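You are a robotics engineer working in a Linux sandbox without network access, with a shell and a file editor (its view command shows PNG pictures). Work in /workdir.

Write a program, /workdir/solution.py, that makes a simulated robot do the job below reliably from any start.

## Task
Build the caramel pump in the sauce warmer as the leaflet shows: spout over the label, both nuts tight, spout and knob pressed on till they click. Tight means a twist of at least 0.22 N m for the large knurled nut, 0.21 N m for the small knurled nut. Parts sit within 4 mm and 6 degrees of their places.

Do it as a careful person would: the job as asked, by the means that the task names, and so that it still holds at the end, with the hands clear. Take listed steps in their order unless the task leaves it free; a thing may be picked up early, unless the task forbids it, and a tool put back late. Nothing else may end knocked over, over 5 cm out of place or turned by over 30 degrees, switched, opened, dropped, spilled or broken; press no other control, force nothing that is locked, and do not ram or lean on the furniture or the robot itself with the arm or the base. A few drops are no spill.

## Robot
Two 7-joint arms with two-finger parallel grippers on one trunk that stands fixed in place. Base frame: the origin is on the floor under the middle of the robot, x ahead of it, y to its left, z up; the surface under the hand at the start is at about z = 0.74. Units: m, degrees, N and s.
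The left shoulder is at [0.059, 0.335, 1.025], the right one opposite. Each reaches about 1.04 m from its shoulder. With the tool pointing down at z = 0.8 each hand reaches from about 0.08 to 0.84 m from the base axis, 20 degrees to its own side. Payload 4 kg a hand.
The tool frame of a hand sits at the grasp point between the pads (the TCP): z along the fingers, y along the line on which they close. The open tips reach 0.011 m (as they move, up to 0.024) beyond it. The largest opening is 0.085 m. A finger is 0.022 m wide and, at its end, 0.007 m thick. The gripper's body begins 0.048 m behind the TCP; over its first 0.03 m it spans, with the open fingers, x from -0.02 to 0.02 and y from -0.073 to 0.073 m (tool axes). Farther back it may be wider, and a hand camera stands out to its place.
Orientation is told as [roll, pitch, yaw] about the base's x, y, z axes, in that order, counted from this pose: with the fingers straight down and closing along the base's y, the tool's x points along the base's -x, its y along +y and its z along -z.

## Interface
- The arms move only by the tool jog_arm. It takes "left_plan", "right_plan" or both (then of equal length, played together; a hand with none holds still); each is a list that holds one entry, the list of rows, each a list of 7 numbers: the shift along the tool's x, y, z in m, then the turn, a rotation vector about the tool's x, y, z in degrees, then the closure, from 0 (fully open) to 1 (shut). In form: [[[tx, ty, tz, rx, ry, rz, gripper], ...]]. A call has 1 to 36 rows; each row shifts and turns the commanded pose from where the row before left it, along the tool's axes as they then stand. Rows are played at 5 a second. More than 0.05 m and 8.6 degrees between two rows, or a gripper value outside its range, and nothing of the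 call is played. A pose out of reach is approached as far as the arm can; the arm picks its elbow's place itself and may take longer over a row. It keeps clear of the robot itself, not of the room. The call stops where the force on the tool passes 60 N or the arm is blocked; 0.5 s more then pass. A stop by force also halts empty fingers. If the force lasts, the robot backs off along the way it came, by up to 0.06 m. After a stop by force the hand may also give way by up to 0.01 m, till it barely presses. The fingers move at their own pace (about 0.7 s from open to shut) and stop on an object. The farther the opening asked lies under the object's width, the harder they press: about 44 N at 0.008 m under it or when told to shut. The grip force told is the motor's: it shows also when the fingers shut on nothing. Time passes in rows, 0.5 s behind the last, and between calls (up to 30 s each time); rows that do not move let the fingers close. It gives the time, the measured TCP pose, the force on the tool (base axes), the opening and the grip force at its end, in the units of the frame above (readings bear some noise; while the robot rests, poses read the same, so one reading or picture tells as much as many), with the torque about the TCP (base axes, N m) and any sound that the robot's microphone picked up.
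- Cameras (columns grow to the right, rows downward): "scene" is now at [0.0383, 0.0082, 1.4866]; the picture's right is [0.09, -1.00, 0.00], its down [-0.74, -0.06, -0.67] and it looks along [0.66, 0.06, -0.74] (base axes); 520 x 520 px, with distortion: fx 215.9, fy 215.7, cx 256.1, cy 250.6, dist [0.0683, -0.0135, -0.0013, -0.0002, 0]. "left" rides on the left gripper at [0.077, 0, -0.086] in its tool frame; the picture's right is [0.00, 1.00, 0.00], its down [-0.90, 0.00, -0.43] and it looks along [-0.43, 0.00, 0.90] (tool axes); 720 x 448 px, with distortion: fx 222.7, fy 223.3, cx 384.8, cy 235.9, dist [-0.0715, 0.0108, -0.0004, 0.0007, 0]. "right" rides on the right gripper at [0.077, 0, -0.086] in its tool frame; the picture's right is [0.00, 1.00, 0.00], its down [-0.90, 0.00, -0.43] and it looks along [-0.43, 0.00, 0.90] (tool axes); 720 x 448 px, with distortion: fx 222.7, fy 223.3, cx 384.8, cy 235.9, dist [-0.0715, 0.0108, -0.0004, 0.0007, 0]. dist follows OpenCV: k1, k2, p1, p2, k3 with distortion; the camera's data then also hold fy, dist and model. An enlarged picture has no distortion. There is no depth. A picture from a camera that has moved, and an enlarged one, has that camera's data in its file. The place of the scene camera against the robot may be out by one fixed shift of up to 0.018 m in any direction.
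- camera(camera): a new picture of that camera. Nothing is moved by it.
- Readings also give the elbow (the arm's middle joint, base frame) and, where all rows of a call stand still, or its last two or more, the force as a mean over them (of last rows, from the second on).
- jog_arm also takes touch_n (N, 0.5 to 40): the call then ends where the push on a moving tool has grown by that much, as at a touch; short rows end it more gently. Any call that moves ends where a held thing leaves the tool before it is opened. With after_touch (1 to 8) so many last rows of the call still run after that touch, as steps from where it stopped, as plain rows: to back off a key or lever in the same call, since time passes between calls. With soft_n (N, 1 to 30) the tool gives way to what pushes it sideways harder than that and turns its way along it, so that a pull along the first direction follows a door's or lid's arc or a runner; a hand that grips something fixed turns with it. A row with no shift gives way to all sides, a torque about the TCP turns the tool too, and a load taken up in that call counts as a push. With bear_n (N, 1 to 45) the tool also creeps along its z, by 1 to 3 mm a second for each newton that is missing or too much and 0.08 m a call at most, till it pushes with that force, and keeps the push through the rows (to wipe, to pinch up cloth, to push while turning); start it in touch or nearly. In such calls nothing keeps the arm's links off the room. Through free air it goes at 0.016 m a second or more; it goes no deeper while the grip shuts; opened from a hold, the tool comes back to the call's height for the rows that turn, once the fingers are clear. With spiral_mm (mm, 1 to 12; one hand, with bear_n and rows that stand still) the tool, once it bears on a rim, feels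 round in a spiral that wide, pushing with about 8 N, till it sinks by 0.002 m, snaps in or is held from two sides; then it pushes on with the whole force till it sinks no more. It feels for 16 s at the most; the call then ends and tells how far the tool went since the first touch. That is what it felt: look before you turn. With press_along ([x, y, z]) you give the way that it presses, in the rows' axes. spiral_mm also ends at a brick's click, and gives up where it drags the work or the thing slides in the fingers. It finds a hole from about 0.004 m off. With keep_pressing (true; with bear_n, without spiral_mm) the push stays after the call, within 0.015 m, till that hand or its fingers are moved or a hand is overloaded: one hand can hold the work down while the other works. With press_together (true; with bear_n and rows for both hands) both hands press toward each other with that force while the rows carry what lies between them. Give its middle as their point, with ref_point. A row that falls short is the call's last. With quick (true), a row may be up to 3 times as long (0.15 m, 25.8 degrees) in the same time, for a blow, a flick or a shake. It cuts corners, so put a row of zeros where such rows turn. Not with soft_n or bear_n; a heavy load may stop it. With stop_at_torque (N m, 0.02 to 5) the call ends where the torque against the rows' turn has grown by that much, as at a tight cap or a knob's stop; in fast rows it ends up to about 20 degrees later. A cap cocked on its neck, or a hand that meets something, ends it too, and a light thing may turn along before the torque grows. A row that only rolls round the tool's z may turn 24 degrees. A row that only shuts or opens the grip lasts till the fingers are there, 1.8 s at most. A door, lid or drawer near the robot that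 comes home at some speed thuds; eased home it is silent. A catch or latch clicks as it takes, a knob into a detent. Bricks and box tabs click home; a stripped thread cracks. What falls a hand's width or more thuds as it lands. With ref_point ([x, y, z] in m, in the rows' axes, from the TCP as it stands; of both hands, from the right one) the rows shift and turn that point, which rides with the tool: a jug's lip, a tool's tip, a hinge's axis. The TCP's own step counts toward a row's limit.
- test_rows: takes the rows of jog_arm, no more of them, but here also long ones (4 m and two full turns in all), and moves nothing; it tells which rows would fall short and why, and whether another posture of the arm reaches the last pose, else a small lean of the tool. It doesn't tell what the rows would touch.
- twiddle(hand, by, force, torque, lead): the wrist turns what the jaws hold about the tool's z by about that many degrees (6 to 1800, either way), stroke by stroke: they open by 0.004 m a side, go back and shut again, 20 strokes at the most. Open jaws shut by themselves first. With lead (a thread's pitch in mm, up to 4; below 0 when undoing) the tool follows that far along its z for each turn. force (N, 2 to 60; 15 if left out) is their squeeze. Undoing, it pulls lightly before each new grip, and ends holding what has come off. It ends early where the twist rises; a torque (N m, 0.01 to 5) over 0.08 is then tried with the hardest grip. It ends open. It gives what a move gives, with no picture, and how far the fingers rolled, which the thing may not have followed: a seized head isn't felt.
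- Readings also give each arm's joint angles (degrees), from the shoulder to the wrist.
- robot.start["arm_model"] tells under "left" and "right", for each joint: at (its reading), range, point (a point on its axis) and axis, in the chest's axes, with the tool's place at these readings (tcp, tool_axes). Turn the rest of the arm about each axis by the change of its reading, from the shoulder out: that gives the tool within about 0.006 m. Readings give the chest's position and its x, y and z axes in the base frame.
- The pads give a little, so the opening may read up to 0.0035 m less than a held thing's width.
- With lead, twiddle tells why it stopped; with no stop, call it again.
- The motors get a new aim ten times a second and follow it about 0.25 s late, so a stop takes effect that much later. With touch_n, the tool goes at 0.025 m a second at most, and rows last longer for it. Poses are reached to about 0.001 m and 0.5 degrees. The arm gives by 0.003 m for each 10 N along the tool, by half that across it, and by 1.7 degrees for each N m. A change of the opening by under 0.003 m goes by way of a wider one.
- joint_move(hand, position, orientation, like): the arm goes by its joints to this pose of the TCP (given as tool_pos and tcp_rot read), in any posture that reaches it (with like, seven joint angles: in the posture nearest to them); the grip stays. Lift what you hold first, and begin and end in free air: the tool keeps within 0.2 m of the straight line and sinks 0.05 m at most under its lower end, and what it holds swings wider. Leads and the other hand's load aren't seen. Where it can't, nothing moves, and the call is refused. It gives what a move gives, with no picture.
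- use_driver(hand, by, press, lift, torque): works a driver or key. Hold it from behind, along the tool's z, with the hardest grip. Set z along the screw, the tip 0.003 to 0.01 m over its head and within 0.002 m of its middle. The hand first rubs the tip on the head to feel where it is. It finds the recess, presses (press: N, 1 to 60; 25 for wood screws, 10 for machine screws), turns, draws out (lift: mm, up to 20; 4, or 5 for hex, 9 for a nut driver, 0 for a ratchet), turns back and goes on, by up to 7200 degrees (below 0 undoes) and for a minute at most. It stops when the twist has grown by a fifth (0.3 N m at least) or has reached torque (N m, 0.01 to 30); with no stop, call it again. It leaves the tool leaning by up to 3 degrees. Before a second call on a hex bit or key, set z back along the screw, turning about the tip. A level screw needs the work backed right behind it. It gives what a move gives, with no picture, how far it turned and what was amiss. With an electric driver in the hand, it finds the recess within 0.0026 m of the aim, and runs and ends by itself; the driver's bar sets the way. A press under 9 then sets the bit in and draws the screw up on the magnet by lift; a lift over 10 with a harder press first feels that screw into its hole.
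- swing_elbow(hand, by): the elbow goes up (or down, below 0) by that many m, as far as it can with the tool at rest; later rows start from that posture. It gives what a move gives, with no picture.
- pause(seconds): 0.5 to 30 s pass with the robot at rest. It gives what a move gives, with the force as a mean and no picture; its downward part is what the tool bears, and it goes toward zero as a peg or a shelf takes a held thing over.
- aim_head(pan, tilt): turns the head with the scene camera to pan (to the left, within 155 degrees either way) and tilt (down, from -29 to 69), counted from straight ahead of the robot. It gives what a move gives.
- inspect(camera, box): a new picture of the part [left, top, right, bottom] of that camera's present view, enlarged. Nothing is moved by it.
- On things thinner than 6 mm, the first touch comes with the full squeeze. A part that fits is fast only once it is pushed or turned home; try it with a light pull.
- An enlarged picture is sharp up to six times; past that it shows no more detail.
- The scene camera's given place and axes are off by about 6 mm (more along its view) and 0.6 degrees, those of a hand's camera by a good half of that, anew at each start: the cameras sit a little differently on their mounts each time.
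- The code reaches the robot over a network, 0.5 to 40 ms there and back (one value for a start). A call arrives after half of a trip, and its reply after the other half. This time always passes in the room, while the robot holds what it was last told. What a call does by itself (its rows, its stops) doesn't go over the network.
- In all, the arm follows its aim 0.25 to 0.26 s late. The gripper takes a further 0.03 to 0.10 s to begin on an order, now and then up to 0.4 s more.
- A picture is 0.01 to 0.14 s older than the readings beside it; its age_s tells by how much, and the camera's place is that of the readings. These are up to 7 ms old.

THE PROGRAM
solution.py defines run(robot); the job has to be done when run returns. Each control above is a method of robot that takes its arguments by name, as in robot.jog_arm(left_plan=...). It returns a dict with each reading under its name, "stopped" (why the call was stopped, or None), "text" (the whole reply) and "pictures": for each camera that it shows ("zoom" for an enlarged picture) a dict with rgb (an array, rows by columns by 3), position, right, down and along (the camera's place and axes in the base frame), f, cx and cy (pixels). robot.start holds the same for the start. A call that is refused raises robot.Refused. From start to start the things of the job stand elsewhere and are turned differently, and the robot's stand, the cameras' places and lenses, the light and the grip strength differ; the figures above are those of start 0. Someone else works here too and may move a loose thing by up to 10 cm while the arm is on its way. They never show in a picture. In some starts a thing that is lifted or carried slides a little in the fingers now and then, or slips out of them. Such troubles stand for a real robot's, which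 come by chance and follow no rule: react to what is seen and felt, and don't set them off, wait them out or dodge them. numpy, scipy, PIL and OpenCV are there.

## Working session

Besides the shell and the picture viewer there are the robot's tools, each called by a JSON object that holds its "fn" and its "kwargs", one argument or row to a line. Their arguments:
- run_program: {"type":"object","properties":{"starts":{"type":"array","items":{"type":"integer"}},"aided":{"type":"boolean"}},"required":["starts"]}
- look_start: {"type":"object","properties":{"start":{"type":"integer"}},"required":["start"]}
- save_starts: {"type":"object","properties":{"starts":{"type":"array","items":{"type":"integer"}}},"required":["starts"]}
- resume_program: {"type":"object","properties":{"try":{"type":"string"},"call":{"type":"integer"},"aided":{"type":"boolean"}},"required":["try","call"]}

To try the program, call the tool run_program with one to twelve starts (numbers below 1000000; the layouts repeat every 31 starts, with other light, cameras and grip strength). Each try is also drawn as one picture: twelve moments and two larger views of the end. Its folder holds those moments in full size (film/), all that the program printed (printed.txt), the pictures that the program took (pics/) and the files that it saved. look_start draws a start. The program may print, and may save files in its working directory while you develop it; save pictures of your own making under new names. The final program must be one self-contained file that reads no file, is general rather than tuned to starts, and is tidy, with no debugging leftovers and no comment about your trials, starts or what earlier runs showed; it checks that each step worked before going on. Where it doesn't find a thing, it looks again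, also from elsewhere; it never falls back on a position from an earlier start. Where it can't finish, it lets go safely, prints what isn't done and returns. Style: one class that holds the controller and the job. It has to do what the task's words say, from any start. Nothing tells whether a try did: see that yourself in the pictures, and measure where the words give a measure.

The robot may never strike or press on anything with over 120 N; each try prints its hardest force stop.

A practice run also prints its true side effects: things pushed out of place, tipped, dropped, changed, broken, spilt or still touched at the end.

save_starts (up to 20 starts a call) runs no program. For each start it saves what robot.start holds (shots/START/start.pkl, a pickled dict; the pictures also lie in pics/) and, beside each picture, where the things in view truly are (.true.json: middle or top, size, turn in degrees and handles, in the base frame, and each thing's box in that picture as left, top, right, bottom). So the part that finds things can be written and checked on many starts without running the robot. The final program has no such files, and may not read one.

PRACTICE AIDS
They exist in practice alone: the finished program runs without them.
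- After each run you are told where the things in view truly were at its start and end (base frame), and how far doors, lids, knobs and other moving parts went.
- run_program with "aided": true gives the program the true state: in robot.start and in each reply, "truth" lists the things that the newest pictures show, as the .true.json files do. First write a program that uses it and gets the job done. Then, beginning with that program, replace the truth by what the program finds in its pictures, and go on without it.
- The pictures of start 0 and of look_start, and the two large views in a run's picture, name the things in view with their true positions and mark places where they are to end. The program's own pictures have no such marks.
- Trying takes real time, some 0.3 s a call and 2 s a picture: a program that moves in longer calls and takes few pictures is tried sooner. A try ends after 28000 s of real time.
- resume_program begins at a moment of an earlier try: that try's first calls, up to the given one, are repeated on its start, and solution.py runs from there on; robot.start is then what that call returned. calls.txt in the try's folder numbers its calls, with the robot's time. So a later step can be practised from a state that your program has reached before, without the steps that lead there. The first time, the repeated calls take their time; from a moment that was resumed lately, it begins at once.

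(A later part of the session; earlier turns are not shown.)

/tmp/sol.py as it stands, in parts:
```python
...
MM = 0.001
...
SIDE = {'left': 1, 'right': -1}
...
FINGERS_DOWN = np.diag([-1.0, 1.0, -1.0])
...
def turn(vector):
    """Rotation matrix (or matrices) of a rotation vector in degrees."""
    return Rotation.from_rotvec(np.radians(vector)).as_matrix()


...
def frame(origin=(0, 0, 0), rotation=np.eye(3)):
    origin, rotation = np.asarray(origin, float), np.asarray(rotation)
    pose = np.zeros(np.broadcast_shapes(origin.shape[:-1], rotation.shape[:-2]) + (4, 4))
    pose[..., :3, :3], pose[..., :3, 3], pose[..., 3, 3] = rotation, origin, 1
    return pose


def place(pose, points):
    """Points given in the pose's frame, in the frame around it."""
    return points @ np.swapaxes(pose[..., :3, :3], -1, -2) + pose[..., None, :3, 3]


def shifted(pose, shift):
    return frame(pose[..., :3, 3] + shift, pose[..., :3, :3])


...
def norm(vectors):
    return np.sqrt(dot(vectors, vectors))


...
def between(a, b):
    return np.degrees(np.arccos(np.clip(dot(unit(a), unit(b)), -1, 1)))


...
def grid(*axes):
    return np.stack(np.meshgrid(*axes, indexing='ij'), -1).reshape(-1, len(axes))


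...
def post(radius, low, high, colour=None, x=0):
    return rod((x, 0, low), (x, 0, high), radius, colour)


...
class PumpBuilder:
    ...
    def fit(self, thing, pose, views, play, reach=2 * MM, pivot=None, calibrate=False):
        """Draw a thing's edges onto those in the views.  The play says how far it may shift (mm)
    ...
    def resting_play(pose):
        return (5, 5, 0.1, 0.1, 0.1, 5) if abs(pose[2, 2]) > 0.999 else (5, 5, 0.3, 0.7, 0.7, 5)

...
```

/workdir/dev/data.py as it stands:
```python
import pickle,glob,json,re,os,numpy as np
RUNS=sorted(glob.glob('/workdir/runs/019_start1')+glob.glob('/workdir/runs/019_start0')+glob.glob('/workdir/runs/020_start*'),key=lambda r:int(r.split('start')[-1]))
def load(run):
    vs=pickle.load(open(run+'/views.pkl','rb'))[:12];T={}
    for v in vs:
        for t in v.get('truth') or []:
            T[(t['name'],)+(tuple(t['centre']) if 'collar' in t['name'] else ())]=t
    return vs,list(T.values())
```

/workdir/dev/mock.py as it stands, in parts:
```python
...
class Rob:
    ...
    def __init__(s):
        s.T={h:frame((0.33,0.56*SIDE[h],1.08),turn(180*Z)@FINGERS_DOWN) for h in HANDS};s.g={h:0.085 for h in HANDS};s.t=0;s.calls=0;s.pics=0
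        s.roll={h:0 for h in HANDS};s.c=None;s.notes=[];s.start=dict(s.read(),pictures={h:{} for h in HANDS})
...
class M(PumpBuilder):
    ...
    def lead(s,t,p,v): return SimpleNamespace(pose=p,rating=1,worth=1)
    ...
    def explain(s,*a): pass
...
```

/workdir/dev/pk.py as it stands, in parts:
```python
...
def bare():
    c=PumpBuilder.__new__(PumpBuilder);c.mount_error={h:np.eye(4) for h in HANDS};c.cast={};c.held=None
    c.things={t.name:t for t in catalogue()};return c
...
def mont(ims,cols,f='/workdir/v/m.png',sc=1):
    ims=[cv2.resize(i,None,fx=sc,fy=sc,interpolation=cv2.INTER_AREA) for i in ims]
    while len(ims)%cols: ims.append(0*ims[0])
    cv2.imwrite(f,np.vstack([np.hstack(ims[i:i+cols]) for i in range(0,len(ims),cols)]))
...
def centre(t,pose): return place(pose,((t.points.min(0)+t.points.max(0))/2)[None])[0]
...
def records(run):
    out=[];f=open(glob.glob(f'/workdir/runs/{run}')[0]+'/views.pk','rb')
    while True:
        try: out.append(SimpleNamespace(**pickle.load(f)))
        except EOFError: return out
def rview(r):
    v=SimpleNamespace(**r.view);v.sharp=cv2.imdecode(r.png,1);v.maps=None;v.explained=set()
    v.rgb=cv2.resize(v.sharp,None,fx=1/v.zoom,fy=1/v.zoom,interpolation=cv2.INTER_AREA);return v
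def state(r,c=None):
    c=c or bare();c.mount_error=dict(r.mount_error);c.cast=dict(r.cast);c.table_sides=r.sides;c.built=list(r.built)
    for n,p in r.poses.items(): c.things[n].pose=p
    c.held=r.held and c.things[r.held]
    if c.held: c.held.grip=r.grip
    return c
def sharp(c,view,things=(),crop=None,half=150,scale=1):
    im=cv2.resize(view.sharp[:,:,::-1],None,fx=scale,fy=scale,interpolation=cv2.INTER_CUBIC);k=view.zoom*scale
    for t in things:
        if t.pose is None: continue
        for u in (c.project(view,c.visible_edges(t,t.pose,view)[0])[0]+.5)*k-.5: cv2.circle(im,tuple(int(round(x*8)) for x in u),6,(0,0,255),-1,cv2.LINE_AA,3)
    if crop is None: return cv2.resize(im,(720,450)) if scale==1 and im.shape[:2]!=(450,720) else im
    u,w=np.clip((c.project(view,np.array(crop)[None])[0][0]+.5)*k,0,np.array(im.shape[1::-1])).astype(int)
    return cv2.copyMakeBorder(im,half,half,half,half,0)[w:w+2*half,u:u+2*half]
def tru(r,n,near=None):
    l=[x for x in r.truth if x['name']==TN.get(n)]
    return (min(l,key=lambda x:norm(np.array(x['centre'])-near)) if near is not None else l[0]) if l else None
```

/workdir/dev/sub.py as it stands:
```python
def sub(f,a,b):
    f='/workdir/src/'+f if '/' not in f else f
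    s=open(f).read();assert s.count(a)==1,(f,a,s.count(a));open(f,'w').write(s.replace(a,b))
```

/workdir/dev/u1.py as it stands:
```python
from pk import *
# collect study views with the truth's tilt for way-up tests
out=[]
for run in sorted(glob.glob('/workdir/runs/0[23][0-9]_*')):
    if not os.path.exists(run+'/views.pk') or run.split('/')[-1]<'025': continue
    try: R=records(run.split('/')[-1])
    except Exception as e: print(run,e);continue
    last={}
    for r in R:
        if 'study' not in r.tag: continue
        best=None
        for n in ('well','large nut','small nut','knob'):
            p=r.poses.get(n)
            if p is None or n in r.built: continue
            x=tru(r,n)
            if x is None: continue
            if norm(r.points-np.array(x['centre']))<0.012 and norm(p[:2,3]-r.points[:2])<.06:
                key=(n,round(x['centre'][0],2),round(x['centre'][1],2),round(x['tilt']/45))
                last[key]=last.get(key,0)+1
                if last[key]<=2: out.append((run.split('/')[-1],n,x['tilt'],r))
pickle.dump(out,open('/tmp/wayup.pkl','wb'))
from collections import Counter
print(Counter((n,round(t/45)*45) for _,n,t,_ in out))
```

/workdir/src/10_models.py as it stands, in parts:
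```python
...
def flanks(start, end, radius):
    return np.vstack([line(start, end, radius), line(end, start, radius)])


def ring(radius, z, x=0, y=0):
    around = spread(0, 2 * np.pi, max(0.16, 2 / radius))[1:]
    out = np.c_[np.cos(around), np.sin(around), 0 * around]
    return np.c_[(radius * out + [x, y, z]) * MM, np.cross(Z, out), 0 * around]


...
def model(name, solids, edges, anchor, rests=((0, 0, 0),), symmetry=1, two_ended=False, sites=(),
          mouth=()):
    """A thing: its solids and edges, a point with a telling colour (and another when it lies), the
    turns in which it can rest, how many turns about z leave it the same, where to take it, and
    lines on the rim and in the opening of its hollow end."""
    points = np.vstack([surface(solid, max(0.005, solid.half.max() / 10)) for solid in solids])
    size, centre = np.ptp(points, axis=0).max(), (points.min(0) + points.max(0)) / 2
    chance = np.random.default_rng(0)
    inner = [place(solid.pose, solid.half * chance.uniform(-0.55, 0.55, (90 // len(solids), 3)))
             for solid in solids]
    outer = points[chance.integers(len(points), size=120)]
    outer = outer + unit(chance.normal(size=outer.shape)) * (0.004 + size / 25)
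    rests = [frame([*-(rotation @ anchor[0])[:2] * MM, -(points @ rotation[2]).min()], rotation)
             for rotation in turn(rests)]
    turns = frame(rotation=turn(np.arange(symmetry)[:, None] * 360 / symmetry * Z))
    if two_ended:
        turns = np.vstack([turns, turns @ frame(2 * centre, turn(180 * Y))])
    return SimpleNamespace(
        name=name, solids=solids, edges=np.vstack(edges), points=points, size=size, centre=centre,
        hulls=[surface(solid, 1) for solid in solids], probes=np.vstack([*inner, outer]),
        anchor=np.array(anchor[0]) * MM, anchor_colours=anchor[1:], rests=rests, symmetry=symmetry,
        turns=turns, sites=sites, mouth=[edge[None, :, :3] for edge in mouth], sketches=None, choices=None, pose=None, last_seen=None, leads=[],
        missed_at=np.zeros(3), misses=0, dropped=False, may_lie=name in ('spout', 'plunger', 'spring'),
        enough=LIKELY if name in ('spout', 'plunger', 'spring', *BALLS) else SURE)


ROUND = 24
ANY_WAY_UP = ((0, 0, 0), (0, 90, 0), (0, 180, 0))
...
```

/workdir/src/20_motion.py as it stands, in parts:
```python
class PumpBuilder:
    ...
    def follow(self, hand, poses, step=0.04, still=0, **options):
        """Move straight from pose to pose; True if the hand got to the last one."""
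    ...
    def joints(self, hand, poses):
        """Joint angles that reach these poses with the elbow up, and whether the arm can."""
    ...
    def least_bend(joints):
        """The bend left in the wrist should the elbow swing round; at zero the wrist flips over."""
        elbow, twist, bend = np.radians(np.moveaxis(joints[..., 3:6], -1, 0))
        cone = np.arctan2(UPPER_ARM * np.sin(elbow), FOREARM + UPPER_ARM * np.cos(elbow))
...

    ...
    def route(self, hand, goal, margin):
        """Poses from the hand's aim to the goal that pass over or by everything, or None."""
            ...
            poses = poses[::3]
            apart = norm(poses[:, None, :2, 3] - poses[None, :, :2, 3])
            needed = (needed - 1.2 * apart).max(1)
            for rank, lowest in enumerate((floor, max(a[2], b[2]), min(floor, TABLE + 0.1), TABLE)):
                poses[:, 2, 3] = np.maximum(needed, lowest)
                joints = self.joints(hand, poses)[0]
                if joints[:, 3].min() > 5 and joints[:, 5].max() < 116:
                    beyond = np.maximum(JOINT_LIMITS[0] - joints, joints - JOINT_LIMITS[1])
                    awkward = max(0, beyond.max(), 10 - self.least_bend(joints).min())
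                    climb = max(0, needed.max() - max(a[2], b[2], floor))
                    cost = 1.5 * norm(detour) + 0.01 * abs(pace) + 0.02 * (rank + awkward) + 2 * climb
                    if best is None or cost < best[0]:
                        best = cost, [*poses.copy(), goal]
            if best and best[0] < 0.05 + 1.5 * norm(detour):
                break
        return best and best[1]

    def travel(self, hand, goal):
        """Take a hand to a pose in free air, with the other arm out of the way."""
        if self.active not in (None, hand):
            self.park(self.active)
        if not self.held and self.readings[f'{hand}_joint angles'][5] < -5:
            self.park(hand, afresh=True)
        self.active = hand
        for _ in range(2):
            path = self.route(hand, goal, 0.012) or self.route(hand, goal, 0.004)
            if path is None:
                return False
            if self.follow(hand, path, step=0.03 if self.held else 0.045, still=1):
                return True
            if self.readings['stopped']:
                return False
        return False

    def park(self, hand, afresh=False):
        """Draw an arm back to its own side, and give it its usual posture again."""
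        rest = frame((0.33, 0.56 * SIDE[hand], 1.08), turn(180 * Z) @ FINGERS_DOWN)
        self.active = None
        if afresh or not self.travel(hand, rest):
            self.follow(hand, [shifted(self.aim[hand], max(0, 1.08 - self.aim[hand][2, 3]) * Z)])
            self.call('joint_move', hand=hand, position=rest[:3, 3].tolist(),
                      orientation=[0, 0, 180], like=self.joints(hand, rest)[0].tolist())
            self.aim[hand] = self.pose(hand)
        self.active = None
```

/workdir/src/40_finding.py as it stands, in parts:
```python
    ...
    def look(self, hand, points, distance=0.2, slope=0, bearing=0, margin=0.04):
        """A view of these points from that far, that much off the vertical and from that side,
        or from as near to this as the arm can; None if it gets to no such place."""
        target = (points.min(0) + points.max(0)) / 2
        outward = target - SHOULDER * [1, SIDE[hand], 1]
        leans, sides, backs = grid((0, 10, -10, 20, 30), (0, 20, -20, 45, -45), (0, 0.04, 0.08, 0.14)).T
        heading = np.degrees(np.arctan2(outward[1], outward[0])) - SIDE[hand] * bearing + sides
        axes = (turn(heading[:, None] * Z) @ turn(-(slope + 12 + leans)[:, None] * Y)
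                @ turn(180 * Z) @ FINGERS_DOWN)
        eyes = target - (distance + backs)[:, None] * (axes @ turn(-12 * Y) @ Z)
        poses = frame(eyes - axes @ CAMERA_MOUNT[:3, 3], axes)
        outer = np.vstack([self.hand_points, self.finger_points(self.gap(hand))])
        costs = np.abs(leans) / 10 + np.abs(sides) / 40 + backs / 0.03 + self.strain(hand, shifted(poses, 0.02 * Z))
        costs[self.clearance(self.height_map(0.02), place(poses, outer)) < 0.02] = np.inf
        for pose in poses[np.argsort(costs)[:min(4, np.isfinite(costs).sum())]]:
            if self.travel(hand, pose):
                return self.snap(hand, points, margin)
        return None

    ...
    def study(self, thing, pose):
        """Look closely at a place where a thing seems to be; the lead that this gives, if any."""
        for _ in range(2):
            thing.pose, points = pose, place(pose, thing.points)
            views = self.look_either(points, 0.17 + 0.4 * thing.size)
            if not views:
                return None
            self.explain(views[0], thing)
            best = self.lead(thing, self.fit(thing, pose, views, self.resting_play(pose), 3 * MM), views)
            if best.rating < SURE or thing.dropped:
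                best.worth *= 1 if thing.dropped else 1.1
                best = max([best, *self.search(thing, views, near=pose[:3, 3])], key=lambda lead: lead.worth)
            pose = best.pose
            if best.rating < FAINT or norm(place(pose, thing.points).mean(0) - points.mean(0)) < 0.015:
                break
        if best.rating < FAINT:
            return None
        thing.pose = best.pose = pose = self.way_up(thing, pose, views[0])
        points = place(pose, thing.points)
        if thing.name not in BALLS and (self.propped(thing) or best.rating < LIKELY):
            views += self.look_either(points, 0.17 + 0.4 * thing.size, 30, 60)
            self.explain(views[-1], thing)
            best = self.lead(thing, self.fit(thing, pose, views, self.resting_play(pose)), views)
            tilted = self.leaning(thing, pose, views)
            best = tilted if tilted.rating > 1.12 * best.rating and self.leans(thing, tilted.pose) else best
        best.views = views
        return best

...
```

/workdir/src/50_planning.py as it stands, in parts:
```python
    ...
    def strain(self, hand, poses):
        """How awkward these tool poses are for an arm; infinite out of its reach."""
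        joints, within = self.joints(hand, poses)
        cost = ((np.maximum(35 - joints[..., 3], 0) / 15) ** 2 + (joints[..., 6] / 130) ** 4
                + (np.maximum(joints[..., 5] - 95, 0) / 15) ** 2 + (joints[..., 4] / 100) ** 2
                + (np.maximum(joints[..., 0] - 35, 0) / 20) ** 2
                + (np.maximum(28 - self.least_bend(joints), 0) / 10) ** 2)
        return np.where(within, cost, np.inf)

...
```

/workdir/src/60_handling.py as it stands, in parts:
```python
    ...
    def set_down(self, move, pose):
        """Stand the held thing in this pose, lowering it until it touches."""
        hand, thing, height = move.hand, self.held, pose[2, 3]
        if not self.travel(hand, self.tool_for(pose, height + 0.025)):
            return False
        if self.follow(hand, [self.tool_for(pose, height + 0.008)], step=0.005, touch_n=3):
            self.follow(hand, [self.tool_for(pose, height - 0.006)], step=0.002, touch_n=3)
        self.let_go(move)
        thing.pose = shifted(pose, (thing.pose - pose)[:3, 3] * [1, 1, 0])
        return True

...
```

```bash
cd /workdir/dev && cat > u4.py <<'EOF'
import glob,numpy as np
# when does the arm leave its usual posture?
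for d in sorted(glob.glob('/workdir/runs/02[5-9]*')+glob.glob('/workdir/runs/0[3-9]*')):
    try: T=[eval(l) for l in open(d+'/trace.txt')]
    except Exception: continue
    prev={};bad={}
    for t in T:
        for k,v in t[4].items():
            if k.endswith('joint angles'):
                h=k.split('_')[0];b=abs(v[0])>125 or v[1]<-3 or v[5]<-3
                if b and not bad.get(h) and h in prev: print(d[-12:],t[0],t[2],h,prev[h],'->',np.round(v),np.round(t[4][h+'_tool_pos'],2))
                bad[h]=b;prev[h]=(np.round(v),np.round(t[4][h+'_tool_pos'],2))
EOF
python3 u4.py | cut -c1-220 | sed 's/array//g; s/\. / /g; s/  */ /g' | tail -50
cat > u5.py <<'EOF'
from pk import *
R=records('031_start214');ims=[]
for r in R:
    if 'study' in r.tag and r.n>850 and r.n<1010:
        x=tru(r,'knob')
        if not x or abs(x['tilt']-90)>10: continue
        c=state(r);v=rview(r);t=c.things['knob'];t.pose=c.fit(t,t.pose,[v],c.resting_play(t.pose),3*MM)
        h=int(.03*v.scale*v.zoom*2)
        ims.append(cv2.resize(sharp(c,v,[t],crop=np.array(x['centre']),half=h,scale=2),(380,380),interpolation=cv2.INTER_AREA))
mont(ims[:8],4)
EOF
python3 u5.py
```

```text
030_start167 341 follow right (([ 27., 56., -24., 98., 48., 79., 11.]), ([ 0.41, -0.22, 0.79])) -> [ -2 -7 -15 115 -2 60 3.] [ 0.36 -0.25 1.04]
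030_start167 364 follow right (([-13., 19., -23., 128., 13., 33., -14.]), ([ 0.37, -0.3 , 0.86])) -> [-21 -10 -22 117 -6 60 8.] [ 0.35 -0.3 1.04]
030_start169 28 follow right (([ 14., 21., -4., 78., 6., 70., -19.]), ([ 0.56, -0.2 , 1.07])) -> [ 19 -7 -10 109 5 67 -31.] [ 0.34 -0.2 1.07]
030_start169 106 follow right (([-102., 20., -137., 120., 18., 64., -20.]), ([ 0.3 , -0.24, 1.04])) -> [-102 -5 -116 132 -7 44 13.] [ 0.29 -0.24 0.92]
030_start176 28 follow right (([ 14., 21., -4., 78., 5., 70., -19.]), ([ 0.56, -0.2 , 1.07])) -> [ 20 -7 -9 110 5 67 -31.] [ 0.34 -0.2 1.07]
030_start177 28 follow right (([ 14., 20., -4., 78., 5., 70., -18.]), ([ 0.56, -0.2 , 1.07])) -> [ 20 -7 -9 110 5 66 -30.] [ 0.34 -0.2 1.07]
030_start177 432 follow right (([ 41., 49., -3., 101., 34., 65., 23.]), ([ 0.41, -0.21, 0.8 ])) -> [ 26 -7 8 116 1 60 -1.] [ 0.36 -0.24 1.04]
030_start184 28 follow right (([ 13., 21., -4., 78., 5., 70., -19.]), ([ 0.56, -0.2 , 1.07])) -> [ 19 -7 -10 110 5 67 -30.] [ 0.34 -0.2 1.07]
031_start200 28 follow right (([ 14., 20., -4., 79., 5., 69., -19.]), ([ 0.56, -0.2 , 1.07])) -> [ 19 -7 -10 110 5 67 -30.] [ 0.34 -0.2 1.07]
031_start202 28 follow right (([ 13., 21., -6., 78., 6., 70., -20.]), ([ 0.56, -0.2 , 1.07])) -> [ 18 -7 -11 109 5 67 -30.] [ 0.34 -0.2 1.07]
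031_start202 314 follow right (([-94., 16., -68., 92., 15., 82., 25.]), ([ 0.33, -0.56, 1.08])) -> [-80 -32 -53 117 -34 76 49.] [ 0.34 -0.26 1.04]
031_start204 28 follow right (([ 14., 20., -4., 79., 5., 70., -18.]), ([ 0.56, -0.2 , 1.07])) -> [ 19 -7 -9 110 5 66 -30.] [ 0.34 -0.2 1.07]
031_start205 28 follow right (([ 13., 20., -5., 78., 5., 70., -19.]), ([ 0.56, -0.2 , 1.07])) -> [ 18 -7 -10 110 4 67 -30.] [ 0.34 -0.2 1.07]
031_start205 474 follow left (([-96., 19., -74., 92., 18., 83., 20.]), ([0.33, 0.56, 1.08])) -> [-108 -87 -107 47 -28 31 -57.] [ 0.72 -0.21 0.82]
031_start205 496 follow right (([-21., 6., 23., 93., -2., 81., 44.]), ([ 0.33, -0.56, 1.08])) -> [ 4 -4 -6 112 -1 60 2.] [ 0.38 -0.26 1.04]
031_start205 514 follow right (([-32., 6., 11., 93., -1., 81., 43.]), ([ 0.33, -0.56, 1.08])) -> [-25 -13 3 114 -5 69 30.] [ 0.31 -0.43 1.07]
031_start205 524 follow right (([ 25., 19., -1., 79., 6., 71., -28.]), ([ 0.53, -0.13, 1.07])) -> [ 36 -5 -10 107 8 70 -48.] [ 0.31 -0.13 1.07]
031_start207 28 follow right (([ 14., 20., -4., 78., 5., 70., -19.]), ([ 0.56, -0.2 , 1.07])) -> [ 19 -7 -10 110 5 66 -30.] [ 0.34 -0.2 1.07]
031_start207 340 follow right (([-53., 6., -14., 93., 2., 81., 39.]), ([ 0.33, -0.56, 1.08])) -> [-39 -12 -35 116 -10 61 14.] [ 0.35 -0.3 1.04]
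031_start207 571 follow left (([-99., 25., -86., 92., 26., 86., 12.]), ([0.33, 0.56, 1.08])) -> [-132 25 -118 110 20 71 9.] [0.31 0.49 1.07]
031_start207 581 follow left (([-18., 27., -60., 83., 32., 75., -43.]), ([0.53, 0.19, 1.07])) -> [-35 -18 -51 111 -11 70 -13.] [0.31 0.19 1.07]
031_start207 584 follow right (([-72., 8., -36., 93., 5., 80., 35.]), ([ 0.33, -0.56, 1.08])) -> [-76 -17 -32 114 -18 72 48.] [ 0.31 -0.43 1.07]
031_start207 594 follow right (([ -2., 25., -44., 78., 25., 74., -43.]), ([ 0.53, -0.13, 1.07])) -> [ -7 -6 -48 107 4 68 -42.] [ 0.31 -0.13 1.07]
031_start207 597 follow left (([-46., 6., -6., 94., 1., 80., 40.]), ([0.33, 0.56, 1.08])) -> [-38 -19 -21 117 -11 70 21.] [0.31 0.35 1.07]
031_start207 620 follow right (([15., 13., 9., 88., -1., 67., -6.]), ([ 0.53, -0.27, 1.07])) -> [ 20 -16 1 117 4 68 -20.] [ 0.31 -0.27 1.07]
031_start208 28 follow right (([ 14., 20., -4., 79., 5., 70., -19.]), ([ 0.56, -0.2 , 1.07])) -> [ 19 -7 -10 110 5 67 -31.] [ 0.34 -0.2 1.07]
031_start208 404 follow right (([ 26., 35., 0., 114., 0., 31., -26.]), ([ 0.42, -0.15, 0.79])) -> [ 21 -4 -2 113 -0 59 1.] [ 0.37 -0.2 1.04]
031_start209 28 follow right (([ 14., 20., -4., 78., 5., 70., -18.]), ([ 0.56, -0.2 , 1.07])) -> [ 20 -7 -9 110 5 67 -30.] [ 0.34 -0.2 1.07]
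031_start209 96 follow right (([-72., 8., -36., 93., 5., 80., 35.]), ([ 0.33, -0.56, 1.08])) -> [-59 -19 -51 118 -21 64 29.] [ 0.34 -0.26 1.04]
031_start209 654 follow right (([-15., 16., -31., 87., 12., 67., -17.]), ([ 0.53, -0.27, 1.07])) -> [-22 -18 -26 116 -8 68 -1.] [ 0.31 -0.27 1.07]
031_start209 675 follow right (([ -7., 34., -26., 115., 25., 36., -36.]), ([ 0.44, -0.25, 0.81])) -> [-26 -4 -35 112 -3 59 4.] [ 0.38 -0.26 1.04]
031_start211 28 follow right (([ 14., 20., -4., 78., 5., 70., -18.]), ([ 0.56, -0.2 , 1.07])) -> [ 20 -7 -10 110 5 67 -31.] [ 0.34 -0.2 1.07]
031_start211 405 follow right (([-25., 35., -33., 119., 7., 36., 15.]), ([ 0.4 , -0.26, 0.82])) -> [-37 -14 -38 118 -13 62 17.] [ 0.34 -0.26 1.04]
031_start212 28 follow right (([ 14., 20., -4., 78., 5., 70., -19.]), ([ 0.56, -0.2 , 1.07])) -> [ 19 -7 -10 110 5 67 -30.] [ 0.34 -0.2 1.07]
031_start212 68 follow left (([-44., 53., -6., 85., -23., 85., -27.]), ([0.42, 0.45, 0.85])) -> [-36 -12 -24 118 -6 61 8.] [0.34 0.36 1.04]
031_start212 495 follow right (([-12., 7., 33., 94., -4., 80., 46.]), ([ 0.33, -0.56, 1.08])) -> [ -4 -15 19 115 0 68 23.] [ 0.31 -0.43 1.07]
031_start212 505 follow right (([ 39., 19., 19., 80., -2., 70., -21.]), ([ 0.53, -0.13, 1.07])) -> [ 55 -5 7 109 10 69 -50.] [ 0.31 -0.13 1.07]
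031_start213 28 follow right (([ 14., 20., -4., 78., 6., 70., -19.]), ([ 0.56, -0.2 , 1.07])) -> [ 19 -7 -10 110 5 67 -30.] [ 0.34 -0.2 1.07]
031_start213 313 follow right (([-102., 3., -123., 110., 2., 59., 1.]), ([ 0.38, -0.2 , 1.04])) -> [-127 -30 -133 121 -36 41 40.] [ 0.39 -0.2 0.84]
031_start214 28 follow right (([ 14., 21., -4., 78., 5., 70., -19.]), ([ 0.56, -0.2 , 1.07])) -> [ 20 -7 -10 110 5 67 -31.] [ 0.34 -0.2 1.07]
031_start214 703 follow left (([-52., 7., -14., 93., 2., 81., 38.]), ([0.33, 0.56, 1.08])) -> [ -91 -57 -134 102 5 23 -84.] [ 0.46 -0.02 0.79]
031_start214 737 follow left (([-20., 28., -63., 83., 33., 76., -43.]), ([0.53, 0.19, 1.07])) -> [-41 -22 -51 111 -16 71 -6.] [0.31 0.19 1.07]
031_start214 740 follow right (([-39., 6., 2., 94., 0., 79., 40.]), ([ 0.33, -0.56, 1.08])) -> [-33 -14 -4 116 -7 67 31.] [ 0.31 -0.43 1.07]
031_start214 750 follow right (([ 20., 20., -9., 80., 10., 70., -32.]), ([ 0.53, -0.13, 1.06])) -> [ 29 -4 -17 108 9 68 -49.] [ 0.31 -0.13 1.07]
031_start214 753 follow left (([-50., 7., -11., 94., 1., 80., 40.]), ([0.33, 0.56, 1.08])) -> [-45 -19 -24 117 -13 70 24.] [0.31 0.35 1.07]
031_start214 776 follow right (([ 40., 16., 42., 90., -11., 66., 3.]), ([ 0.53, -0.27, 1.06])) -> [ 55 -18 24 118 15 69 -35.] [ 0.31 -0.27 1.06]
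031_start216 28 follow right (([ 13., 20., -5., 79., 6., 70., -19.]), ([ 0.56, -0.2 , 1.07])) -> [ 18 -7 -11 110 5 66 -31.] [ 0.34 -0.2 1.07]
031_start216 384 follow right (([-78., 68., -62., 101., 20., 50., 93.]), ([ 0.46, -0.45, 0.8 ])) -> [-85 -18 -61 114 -22 65 28.] [ 0.37 -0.34 1.04]
031_start216 419 follow left (([-76., 9., -41., 93., 6., 80., 34.]), ([0.33, 0.56, 1.08])) -> [-83 -11 -32 111 -16 71 55.] [0.3 0.49 1.07]
031_start216 429 follow left (([ -9., 20., -41., 84., 20., 71., -34.]), ([0.52, 0.19, 1.07])) -> [-17 -15 -40 112 -5 68 -22.] [0.3 0.19 1.07]
```

View /workdir/v/m.png

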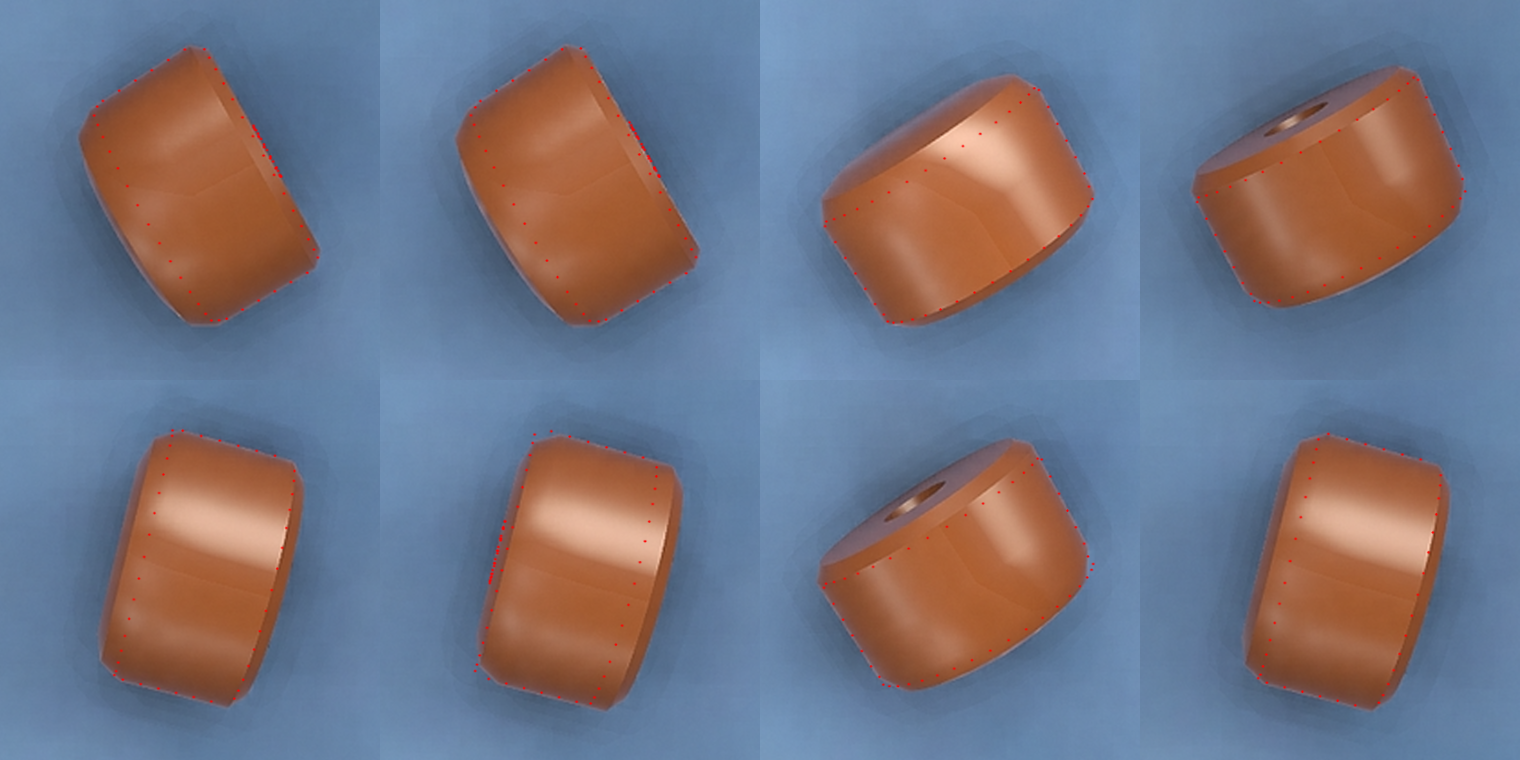

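```bash
cd /workdir/dev && cat > u4.py <<'EOF'
import glob,numpy as np,sys
tot=np.zeros(4);n=0;ev=[]
for d in sorted(glob.glob('/workdir/runs/02[5-9]*')+glob.glob('/workdir/runs/0[3-9]*')):
    if len(sys.argv)>1 and d.split('/')[-1]<sys.argv[1]: continue
    try: T=[eval(l) for l in open(d+'/trace.txt')]
    except Exception: continue
    n+=1;prev={};st={}
    for t in T:
        for k,v in t[4].items():
            if k.endswith('joint angles'):
                h=k.split('_')[0];v=np.array(v);s=np.array([abs(v[2])>60,abs(v[2])>90,v[1]<-30,abs(v[0])>170])
                new=s&~st.get(h,s);tot+=new
                if new[2] or new[3]: ev.append(f"{d[-12:]} {t[0]} {h} {prev[h]} -> {v[:6].round().astype(int)} {np.round(t[4][h+'_tool_pos'],2)}")
                st[h]=s;prev[h]=f"{v[:6].round().astype(int)} {np.round(t[4][h+'_tool_pos'],2)}"
print(n,'runs; per run j3>60, j3>90, j2<-30, j1 limit:',tot/n)
print('\n'.join(e for e in ev if '213' not in e[:13] or int(e.split()[1])<445).replace('  ',' '))
EOF
python3 u4.py | cut -c1-170; grep -c joint_move ../runs/031_*/trace.txt | tr '\n' ' ' | sed 's/..\/runs\/031_start//g; s/\/trace.txt//g'
```

```text
76 runs; per run j3>60, j3>90, j2<-30, j1 limit: [9.96052632 1.68421053 0.30263158 0.65789474]
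030_start157 147 right [-90 14 -63 92 13 82] [ 0.33 -0.56 1.08] -> [-65 -36 -38 124 -30 79] [ 0.27 -0.26 1.04]
030_start157 151 right [-98 -30 -86 135 -40 53] [ 0.29 -0.26 0.89] -> [-122 -53 -104 121 -55  73] [ 0.34 -0.22 0.82]
030_start157 331 right [-156 -80 -108  26 -74  75] [ 0.83 -0.14 0.79] -> [-172 -74 -154  61 -109 107] [ 0.69 -0.03 0.94]
030_start169 108 right [-102  -5 -116 132  -7  44] [ 0.29 -0.24 0.92] -> [-114 -62 -143  80  2  96] [ 0.34 -0.16 0.87]
030_start169 146 right [-162 -23 -92  93 -23  87] [ 0.33 -0.56 1.08] -> [-101 -40 -44 120 -37  84] [ 0.31 -0.35 1.04]
031_start202 314 right [-94 16 -68 92 15 82] [ 0.33 -0.56 1.08] -> [-80 -32 -53 117 -34 76] [ 0.34 -0.26 1.04]
031_start202 400 right [-162 -23 -92  92 -23  87] [ 0.33 -0.56 1.08] -> [ -94 -40 -107 125 -50  53] [ 0.32 -0.12 0.85]
031_start202 418 right [-161 -23 -92  92 -23  86] [ 0.33 -0.56 1.08] -> [-82 -54 -48 115 -50 101] [ 0.3 -0.14 1.04]
031_start202 540 right [-151 -65 -106  73 -69  75] [ 0.7 -0.32 0.86] -> [-174 -84 -82  19 -95  99] [ 0.77 -0.35 0.79]
031_start202 644 right [-142 -81 -107  59 -33  81] [ 0.62 -0.35 0.79] -> [-176 -68 -126  62 -65  92] [ 0.64 -0.37 0.79]
031_start202 664 right [-147 -92 -82  52 -57  99] [ 0.61 -0.37 0.79] -> [-176 -85 -91  56 -98 118] [ 0.64 -0.39 0.79]
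031_start202 673 right [-142 -78 -79 106 -86  92] [ 0.55 -0.37 0.84] -> [-175 -70 -100  63 -80 117] [ 0.6 -0.4  0.89]
031_start205 474 left [-96 19 -74 92 18 83] [0.33 0.56 1.08] -> [-108 -87 -107  47 -28  31] [ 0.72 -0.21 0.82]
031_start205 505 left [-163 -29 -113  81 -36  79] [0.53 0.49 1.07] -> [-176 -52 -106  46 -64  92] [0.72 0.49 1.06]
031_start209 189 right [-164 -17 -102  93 -17  84] [ 0.33 -0.56 1.08] -> [-161 -53 -133  84 -54  56] [ 0.66 -0.34 0.82]
031_start209 262 right [-164 -62 -102  84 -70  73] [ 0.62 -0.51 0.86] -> [-170 -68 -106  71 -70  76] [ 0.67 -0.52 0.83]
031_start209 444 right [-167 -75 -94  51 -82  86] [ 0.76 -0.43 0.86] -> [-175 -75 -86  37 -87  95] [ 0.77 -0.47 0.89]
031_start209 448 right [-168 -77 -87  50 -88  90] [ 0.76 -0.44 0.86] -> [-175 -75 -89  38 -89  93] [ 0.79 -0.45 0.89]
031_start209 452 right [-167 -77 -87  51 -88  90] [ 0.76 -0.43 0.86] -> [-175 -76 -84  38 -95  95] [ 0.79 -0.45 0.89]
031_start209 456 right [-167 -80 -80  52 -94  93] [ 0.76 -0.43 0.86] -> [-172 -84 -84  29 -93  86] [ 0.83 -0.4  0.8 ]
031_start209 471 right [-151 -74 -86  75 -84  89] [ 0.69 -0.36 0.86] -> [-170 -81 -94  32 -82  95] [ 0.76 -0.37 0.8 ]
031_start209 480 right [-170 -84 -94  32 -82  92] [ 0.76 -0.37 0.77] -> [-171 -84 -95  31 -82  93] [ 0.76 -0.37 0.77]
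031_start209 568 right [-149 -74 -102  49 -76  81] [ 0.76 -0.18 0.84] -> [-174 -90 -99  37 -131  99] [ 0.81 -0.21 0.79]
031_start209 583 right [-116 -25 -102  96 -32  69] [ 0.49 -0.24 1.04] -> [-127 -35 -123 124 -58  37] [ 0.44 -0.22 0.84]
031_start209 595 right [-160 -71 -129  66 -54 106] [ 0.51 -0.22 0.79] -> [-171 -66 -152  71 -39 102] [ 0.45 -0.22 0.8 ]
031_start209 620 right [-106 -25 -46 114 -29  79] [ 0.31 -0.43 1.07] -> [-149 -32 -99  85 -41  82] [ 0.53 -0.43 1.07]
031_start212 523 right [ 44 -20 76 106 13 69] [ 0.31 -0.57 1.07] -> [111 -33 116 77 28 75] [ 0.53 -0.57 1.07]
031_start213 313 right [-102  3 -123 110  2  59] [ 0.38 -0.2  1.04] -> [-127 -30 -133 121 -36  41] [ 0.39 -0.2  0.84]
031_start213 351 right [-166 -16 -106  93 -15  83] [ 0.33 -0.56 1.08] -> [-123 -32 -128 121 -39  43] [ 0.39 -0.19 0.84]
031_start213 378 right [-132 -36 -124  90 -38  60] [ 0.57 -0.18 0.95] -> [-172 -52 -132  97 -84  93] [ 0.6 -0.25 0.89]
031_start213 392 right [-124 -49 -101  90 -57  73] [ 0.57 -0.17 0.94] -> [-172 -53 -131  98 -85  93] [ 0.59 -0.25 0.89]
031_start213 421 right [-132 -55 -99  76 -63  81] [ 0.63 -0.17 0.95] -> [-171 -58 -129  86 -90  95] [ 0.66 -0.25 0.9 ]
031_start213 435 right [-132 -57 -97  76 -64  83] [ 0.63 -0.17 0.95] -> [-171 -59 -127  86 -91  97] [ 0.66 -0.25 0.89]
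031_start214 703 left [-52  7 -14 93  2 81] [0.33 0.56 1.08] -> [ -91 -57 -134 102  5  23] [ 0.46 -0.02 0.79]
031_start214 718 left [ -94 -58 -134 102  4  21] [ 0.48 -0.02 0.79] -> [-174 -69 -140  69 -50 107] [0.49 0.26 0.8 ]
031_start214 801 right [ 73 -26 87 95 26 87] [ 0.33 -0.56 1.08] -> [159 -64 131 101  0 43] [ 0.42 -0.05 0.8 ]
031_start214 812 right [163 -64 131 101  0 40] [ 0.41 -0.02 0.79] -> [175 -85 95 95 69 118] [ 0.4 -0.21 0.79]
031_start214 819 right [ 151 -102  81  99  64  73] [ 0.43 -0.05 0.79] -> [173 -78 78 124 86 90] [ 0.36 -0.05 0.84]
031_start214 830 right [ 155 -107  76 102  72  75] [ 0.41 -0.02 0.79] -> [175 -86 91 105 75 117] [ 0.4 -0.2  0.79]
031_start214 837 right [ 152 -106  75 100  69  78] [ 0.42 -0.04 0.8 ] -> [172 -58 96 124 78 64] [ 0.36 -0.05 0.84]
031_start214 845 right [170 -77 109 88 44 67] [ 0.41 -0.02 0.77] -> [170 -77 109 88 44 67] [ 0.42 -0.02 0.77]
031_start214 847 right [170 -77 108 88 44 68] [ 0.42 -0.02 0.77] -> [170 -77 109 88 44 68] [ 0.41 -0.02 0.77]
031_start214 857 right [145 -26 121 133 39 38] [ 0.35 -0.26 0.85] -> [175 -52 97 128 66 96] [ 0.36 -0.23 0.89]
031_start214 917 right [138 -40 101 134 56 51] [ 0.34 -0.26 0.85] -> [172 -76 120 77 45 106] [ 0.42 -0.23 0.79]
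031_start214 942 right [109 -69 123 126 16 29] [ 0.38 -0.27 0.79] -> [175 -77 89 80 51 61] [0.46 0.14 0.91]
031_start214 989 right [137 -36 105 137 55 45] [ 0.33 -0.26 0.84] -> [172 -74 123 79 44 103] [ 0.41 -0.23 0.79]
031_start214 1025 right [168 -94 84 82 55 88] [ 0.41 -0.02 0.8 ] -> [175 -47 108 126 72 49] [ 0.34 -0.04 0.84]
031_start214 1038 right [169 -77 116 85 24 66] [ 0.39 -0.01 0.79] -> [175 -77 94 105 62 83] [ 0.33 -0.06 0.79]
031_start214 1045 right [165 -96 86 81 52 87] [ 0.42 -0.02 0.79] -> [175 -76 80 126 84 87] [ 0.34 -0.04 0.84]
031_start216 386 right [-85 -18 -61 114 -22 65] [ 0.37 -0.34 1.04] -> [-155 -38 -123 119 -56  41] [ 0.48 -0.41 0.84]
031_start216 410 right [-150 -22 -134 135 -52  30] [ 0.38 -0.3  0.84] -> [-175 -46 -121 128 -69  75] [ 0.4 -0.35 0.82]
031_start216 416 right [-134 -53 -91 130 -73  64] [ 0.42 -0.37 0.84] -> [-175 -50 -115 126 -72  82] [ 0.41 -0.37 0.82]
031_start216 446 right [-150 -65 -90 112 -78  76] [ 0.51 -0.45 0.84] -> [-175 -72 -86  84 -82 118] [ 0.54 -0.48 0.89]
031_start216 450 right [-150 -68 -86 112 -80  81] [ 0.5 -0.45 0.84] -> [-175 -72 -86  84 -82 117] [ 0.54 -0.48 0.89]
031_start216 454 right [-150 -73 -82 112 -83  87] [ 0.5 -0.45 0.84] -> [-176 -71 -87  89 -82 117] [ 0.53 -0.47 0.89]
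031_start216 458 right [-150 -72 -83 113 -82  85] [ 0.5 -0.45 0.84] -> [-175 -72 -86  85 -82 117] [ 0.54 -0.48 0.89]
031_start216 481 right [-136 -87 -92  88 -55  62] [ 0.58 -0.44 0.79] -> [-175 -82 -91  76 -89 110] [ 0.58 -0.47 0.79]
031_start216 499 right [-140 -108 -61  89 -81  89] [ 0.58 -0.44 0.79] -> [-175 -86 -83  75 -96 117] [ 0.58 -0.47 0.79]
031_start216 518 right [-132 -113 -69  83 -64  76] [ 0.58 -0.44 0.78] -> [-175 -85 -86  59 -84 114] [ 0.59 -0.47 0.79]
031_start216 554 right [-144 -107 -70  62 -55  91] [ 0.59 -0.46 0.78] -> [-175 -75 -99  99 -97 101] [ 0.57 -0.48 0.8 ]
031_start216 695 right [-163 -25 -91  92 -25  88] [ 0.33 -0.56 1.08] -> [-151 -63 -116  63 -60  72] [ 0.73 -0.26 0.86]
031_start216 766 right [-162 -27 -88  92 -26  89] [ 0.33 -0.56 1.08] -> [-139 -55 -120  89 -64  62] [ 0.61 -0.19 0.83]
031_start216 791 right [-155 -67 -108  74 -70  72] [ 0.7 -0.37 0.83] -> [-170 -77 -110  35 -66  90] [ 0.75 -0.37 0.8 ]
031_start216 800 right [-170 -79 -110  37 -67  87] [ 0.75 -0.37 0.77] -> [-170 -78 -110  36 -66  89] [ 0.75 -0.37 0.79]
031_start216 809 right [-140 -64 -108  83 -70  69] [ 0.66 -0.24 0.83] -> [-176 -79 -120  54 -98 104] [ 0.71 -0.26 0.79]
031_start216 837 right [-139 -70 -97  59 -76  84] [ 0.71 -0.13 0.88] -> [-175 -86 -90  31 -144 113] [ 0.76 -0.16 0.89]
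031_start216 857 right [-170 -77 -127  57 -65 118] [ 0.53 -0.24 0.79] -> [-171 -77 -131  57 -62 114] [ 0.53 -0.24 0.78]
031_start216 867 right [-149 -30 -141 120 -47  35] [ 0.47 -0.26 0.84] -> [-121 -44 -140 114  8  20] [ 0.5 -0.21 0.8 ]
031_start216 878 right [-126 -47 -143 113  8  18] [ 0.52 -0.22 0.79] -> [-175 -96 -88  33 -154 103] [ 0.8 -0.17 0.79]
200:2 202:2 204:2 205:2 207:2 208:2 209:2 211:2 212:2 213:2 214:2 216:2 
```

```bash
cd /workdir/dev && python3 - <<'EOF'
from sub import sub
sub('20_motion.py','''    def travel(self, hand, goal):
        """Take a hand to a pose in free air, with the other arm out of the way."""
        if self.active not in (None, hand):
            self.park(self.active)
        if not self.held and self.readings[f'{hand}_joint angles'][5] < -5:
            self.park(hand, afresh=True)
        self.active = hand
        for _ in range(2):
            path = self.route(hand, goal, 0.012) or self.route(hand, goal, 0.004)
            if path is None:
                return False
            if self.follow(hand, path, step=0.03 if self.held else 0.045, still=1):
                return True
            if self.readings['stopped']:
                return False
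        return False
''','''    def needs_reset(self, hand):
        """Whether an idle arm has flipped over in its shoulder or its wrist, or is about to."""
        swivel, shoulder, twist, _, _, wrist, _ = self.readings[f'{hand}_joint angles']
        flipped = abs(swivel) > 125 or wrist < -5 or (shoulder < 10 and abs(twist) > 60)
        return flipped and not self.held

    def travel(self, hand, goal):
        """Take a hand to a pose in free air, with the other arm out of the way."""
        if self.active not in (None, hand):
            self.park(self.active)
        for _ in range(2):
            if self.needs_reset(hand):
                self.park(hand, afresh=True)
            self.active = hand
            path = self.route(hand, goal, 0.012) or self.route(hand, goal, 0.004)
            if path is None:
                return False
            arrived = self.follow(hand, path, step=0.03 if self.held else 0.045, still=1)
            if self.readings['stopped'] or arrived and not self.needs_reset(hand):
                break
        return arrived
''')
sub('20_motion.py','''        rest = frame((0.33, 0.56 * SIDE[hand], 1.08), turn(180 * Z) @ FINGERS_DOWN)
        self.active = None
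        if afresh or not self.travel(hand, rest):
''','''        rest = frame((0.42, 0.58 * SIDE[hand], 1.08), turn(180 * Z) @ FINGERS_DOWN)
        self.active = None
        if afresh or not self.travel(hand, rest) or abs(self.readings[f'{hand}_joint angles'][2]) > 35:
''')
sub('20_motion.py','''                    awkward = max(0, beyond.max(), 10 - self.least_bend(joints).min())
''','''                    awkward = max(0, beyond.max(), 10 - self.least_bend(joints).min(),
                                  min(8, *joints[[0, -1], 1]) - joints[:, 1].min())
''')
sub('50_planning.py','''                + (np.maximum(joints[..., 0] - 35, 0) / 20) ** 2
''','''                + (np.maximum(joints[..., 0] - 35, 0) / 20) ** 2 + (np.maximum(12 - joints[..., 1], 0) / 10) ** 2
''')
sub('40_finding.py',"grid((0, 10, -10, 20, 30), (0, 20, -20, 45, -45)","grid((0, 10, -10, 20, -20, 30), (0, 20, -20, 45, -45)")
sub('40_finding.py',"best.worth *= 1 if thing.dropped else 1.1","best.worth *= 1.5 if thing.laid and not thing.dropped else 1")
sub('10_models.py',"misses=0, dropped=False,","misses=0, dropped=False, laid=False,")
sub('60_handling.py','''        thing.pose = shifted(pose, (thing.pose - pose)[:3, 3] * [1, 1, 0])
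''','''        thing.pose, thing.laid = shifted(pose, (thing.pose - pose)[:3, 3] * [1, 1, 0]), True
''')
EOF
sed -i "s/(0.33,0.56\*SIDE/(0.42,0.58*SIDE/" mock.py
python3 u1.py
cat > u6.py <<'EOF'
from pk import *
D=[d for d in pickle.load(open('/tmp/wayup.pkl','rb')) if d[1]=='knob']
D=[d for d in D if d[2]<20][::5]+[d for d in D if d[2]>=20]
c=bare();old=c.things['knob']
def mk(solids,edges): return model('knob',solids,edges,((0,0,12),'brown'),ANY_WAY_UP,ROUND)
S=[post(19,2,19.5,'brown'),post(16.8,0,23,'brown'),post(5,-.1,1)]
C={'old':old,
 'a':mk(S,[ring(17,0),ring(19,2),ring(16.8,22.7),ring(5,0),flanks((0,0,2),(0,0,19),19)]),
 'b':mk(S,[ring(17,0),ring(19,2),ring(19,19.5),ring(16.8,22.7),ring(5,0),flanks((0,0,2),(0,0,19),19)]),
 'c':mk(S,[ring(17,0),ring(19,2),ring(19,20),ring(17.3,22),ring(5,0),flanks((0,0,2),(0,0,19),19)]),
 'd':mk(S,[ring(17,0),ring(19,2),ring(17.3,22),ring(5,0),flanks((0,0,2),(0,0,19),19)]),
}
res={}
for run,n,tilt,r in D:
    c=state(r,c);v=rview(r);x=tru(r,'knob');p0=r.poses['knob']
    if abs(between(p0[:3,2],Z)%180-90)>20 and abs(tilt-90)<20 or abs(abs(p0[2,2])-1)>.1 and abs(tilt-90)>20: continue
    if abs(tilt-90)>20 and (p0[2,2]>0)!=(tilt<90): p0=p0@frame(2*old.centre,turn(180*Y))
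    for k,t in C.items():
        c.things['knob']=t;c.explain(v,t);o=[]
        for p in (p0,p0@frame(2*old.centre,turn(180*Y))):
            p=shifted(p,(np.array(x['centre'])-place(p,old.centre[None])[0])*[1,1,0]);p=c.fit(t,p,[v],c.resting_play(p),3*MM)
            o.append((c.lead(t,p,[v]).rating,norm((place(p,old.centre[None])[0]-x['centre'])[:2])*1e3))
        if abs(tilt-90)<20: o.sort(reverse=True)
        res.setdefault((round(tilt/90),k),[]).append([o[0][0],o[1][0],o[0][1]])
    c.things['knob']=old
for k in sorted(res): a=np.array(res[k]);print(k,len(a),'best',np.percentile(a[:,0],[0,50]),'other',np.percentile(a[:,1],[50,100]),'err',np.percentile(a[:,2],[50,100]))
EOF
python3 u6.py
```

```text
Counter({('well', 0): 101, ('small nut', 0): 87, ('large nut', 0): 71, ('knob', 0): 63, ('knob', 90): 29, ('small nut', 90): 24, ('large nut', 90): 18, ('large nut', 180): 17, ('small nut', 180): 13, ('knob', 180): 11, ('well', 90): 8, ('well', 180): 3})
(0, 'a') 13 best [0.84 0.88] other [0.77 0.78] err [0.72 1.3 ]
(0, 'b') 13 best [0.85 0.89] other [0.77 0.78] err [0.73 1.32]
(0, 'c') 13 best [0.85 0.89] other [0.77 0.78] err [0.73 1.33]
(0, 'd') 13 best [0.85 0.88] other [0.77 0.78] err [0.73 1.29]
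(0, 'old') 13 best [0.85 0.88] other [0.54 0.61] err [0.67 1.34]
(1, 'a') 24 best [0.67 0.75] other [0.71 0.77] err [1.   2.02]
(1, 'b') 24 best [0.53 0.59] other [0.53 0.62] err [0.84 1.4 ]
(1, 'c') 24 best [0.52 0.6 ] other [0.55 0.64] err [0.9 1.6]
(1, 'd') 24 best [0.65 0.73] other [0.69 0.75] err [0.98 1.46]
(1, 'old') 24 best [0.41 0.49] other [0.42 0.45] err [0.64 1.2 ]
(2, 'a') 11 best [0.74 0.89] other [0.73 0.84] err [0.76 1.44]
(2, 'b') 11 best [0.74 0.89] other [0.81 0.88] err [0.76 1.44]
(2, 'c') 11 best [0.75 0.89] other [0.84 0.9 ] err [0.76 1.44]
(2, 'd') 11 best [0.74 0.89] other [0.77 0.82] err [0.76 1.44]
(2, 'old') 11 best [0.76 0.9 ] other [0.81 0.87] err [0.73 1.53]
```

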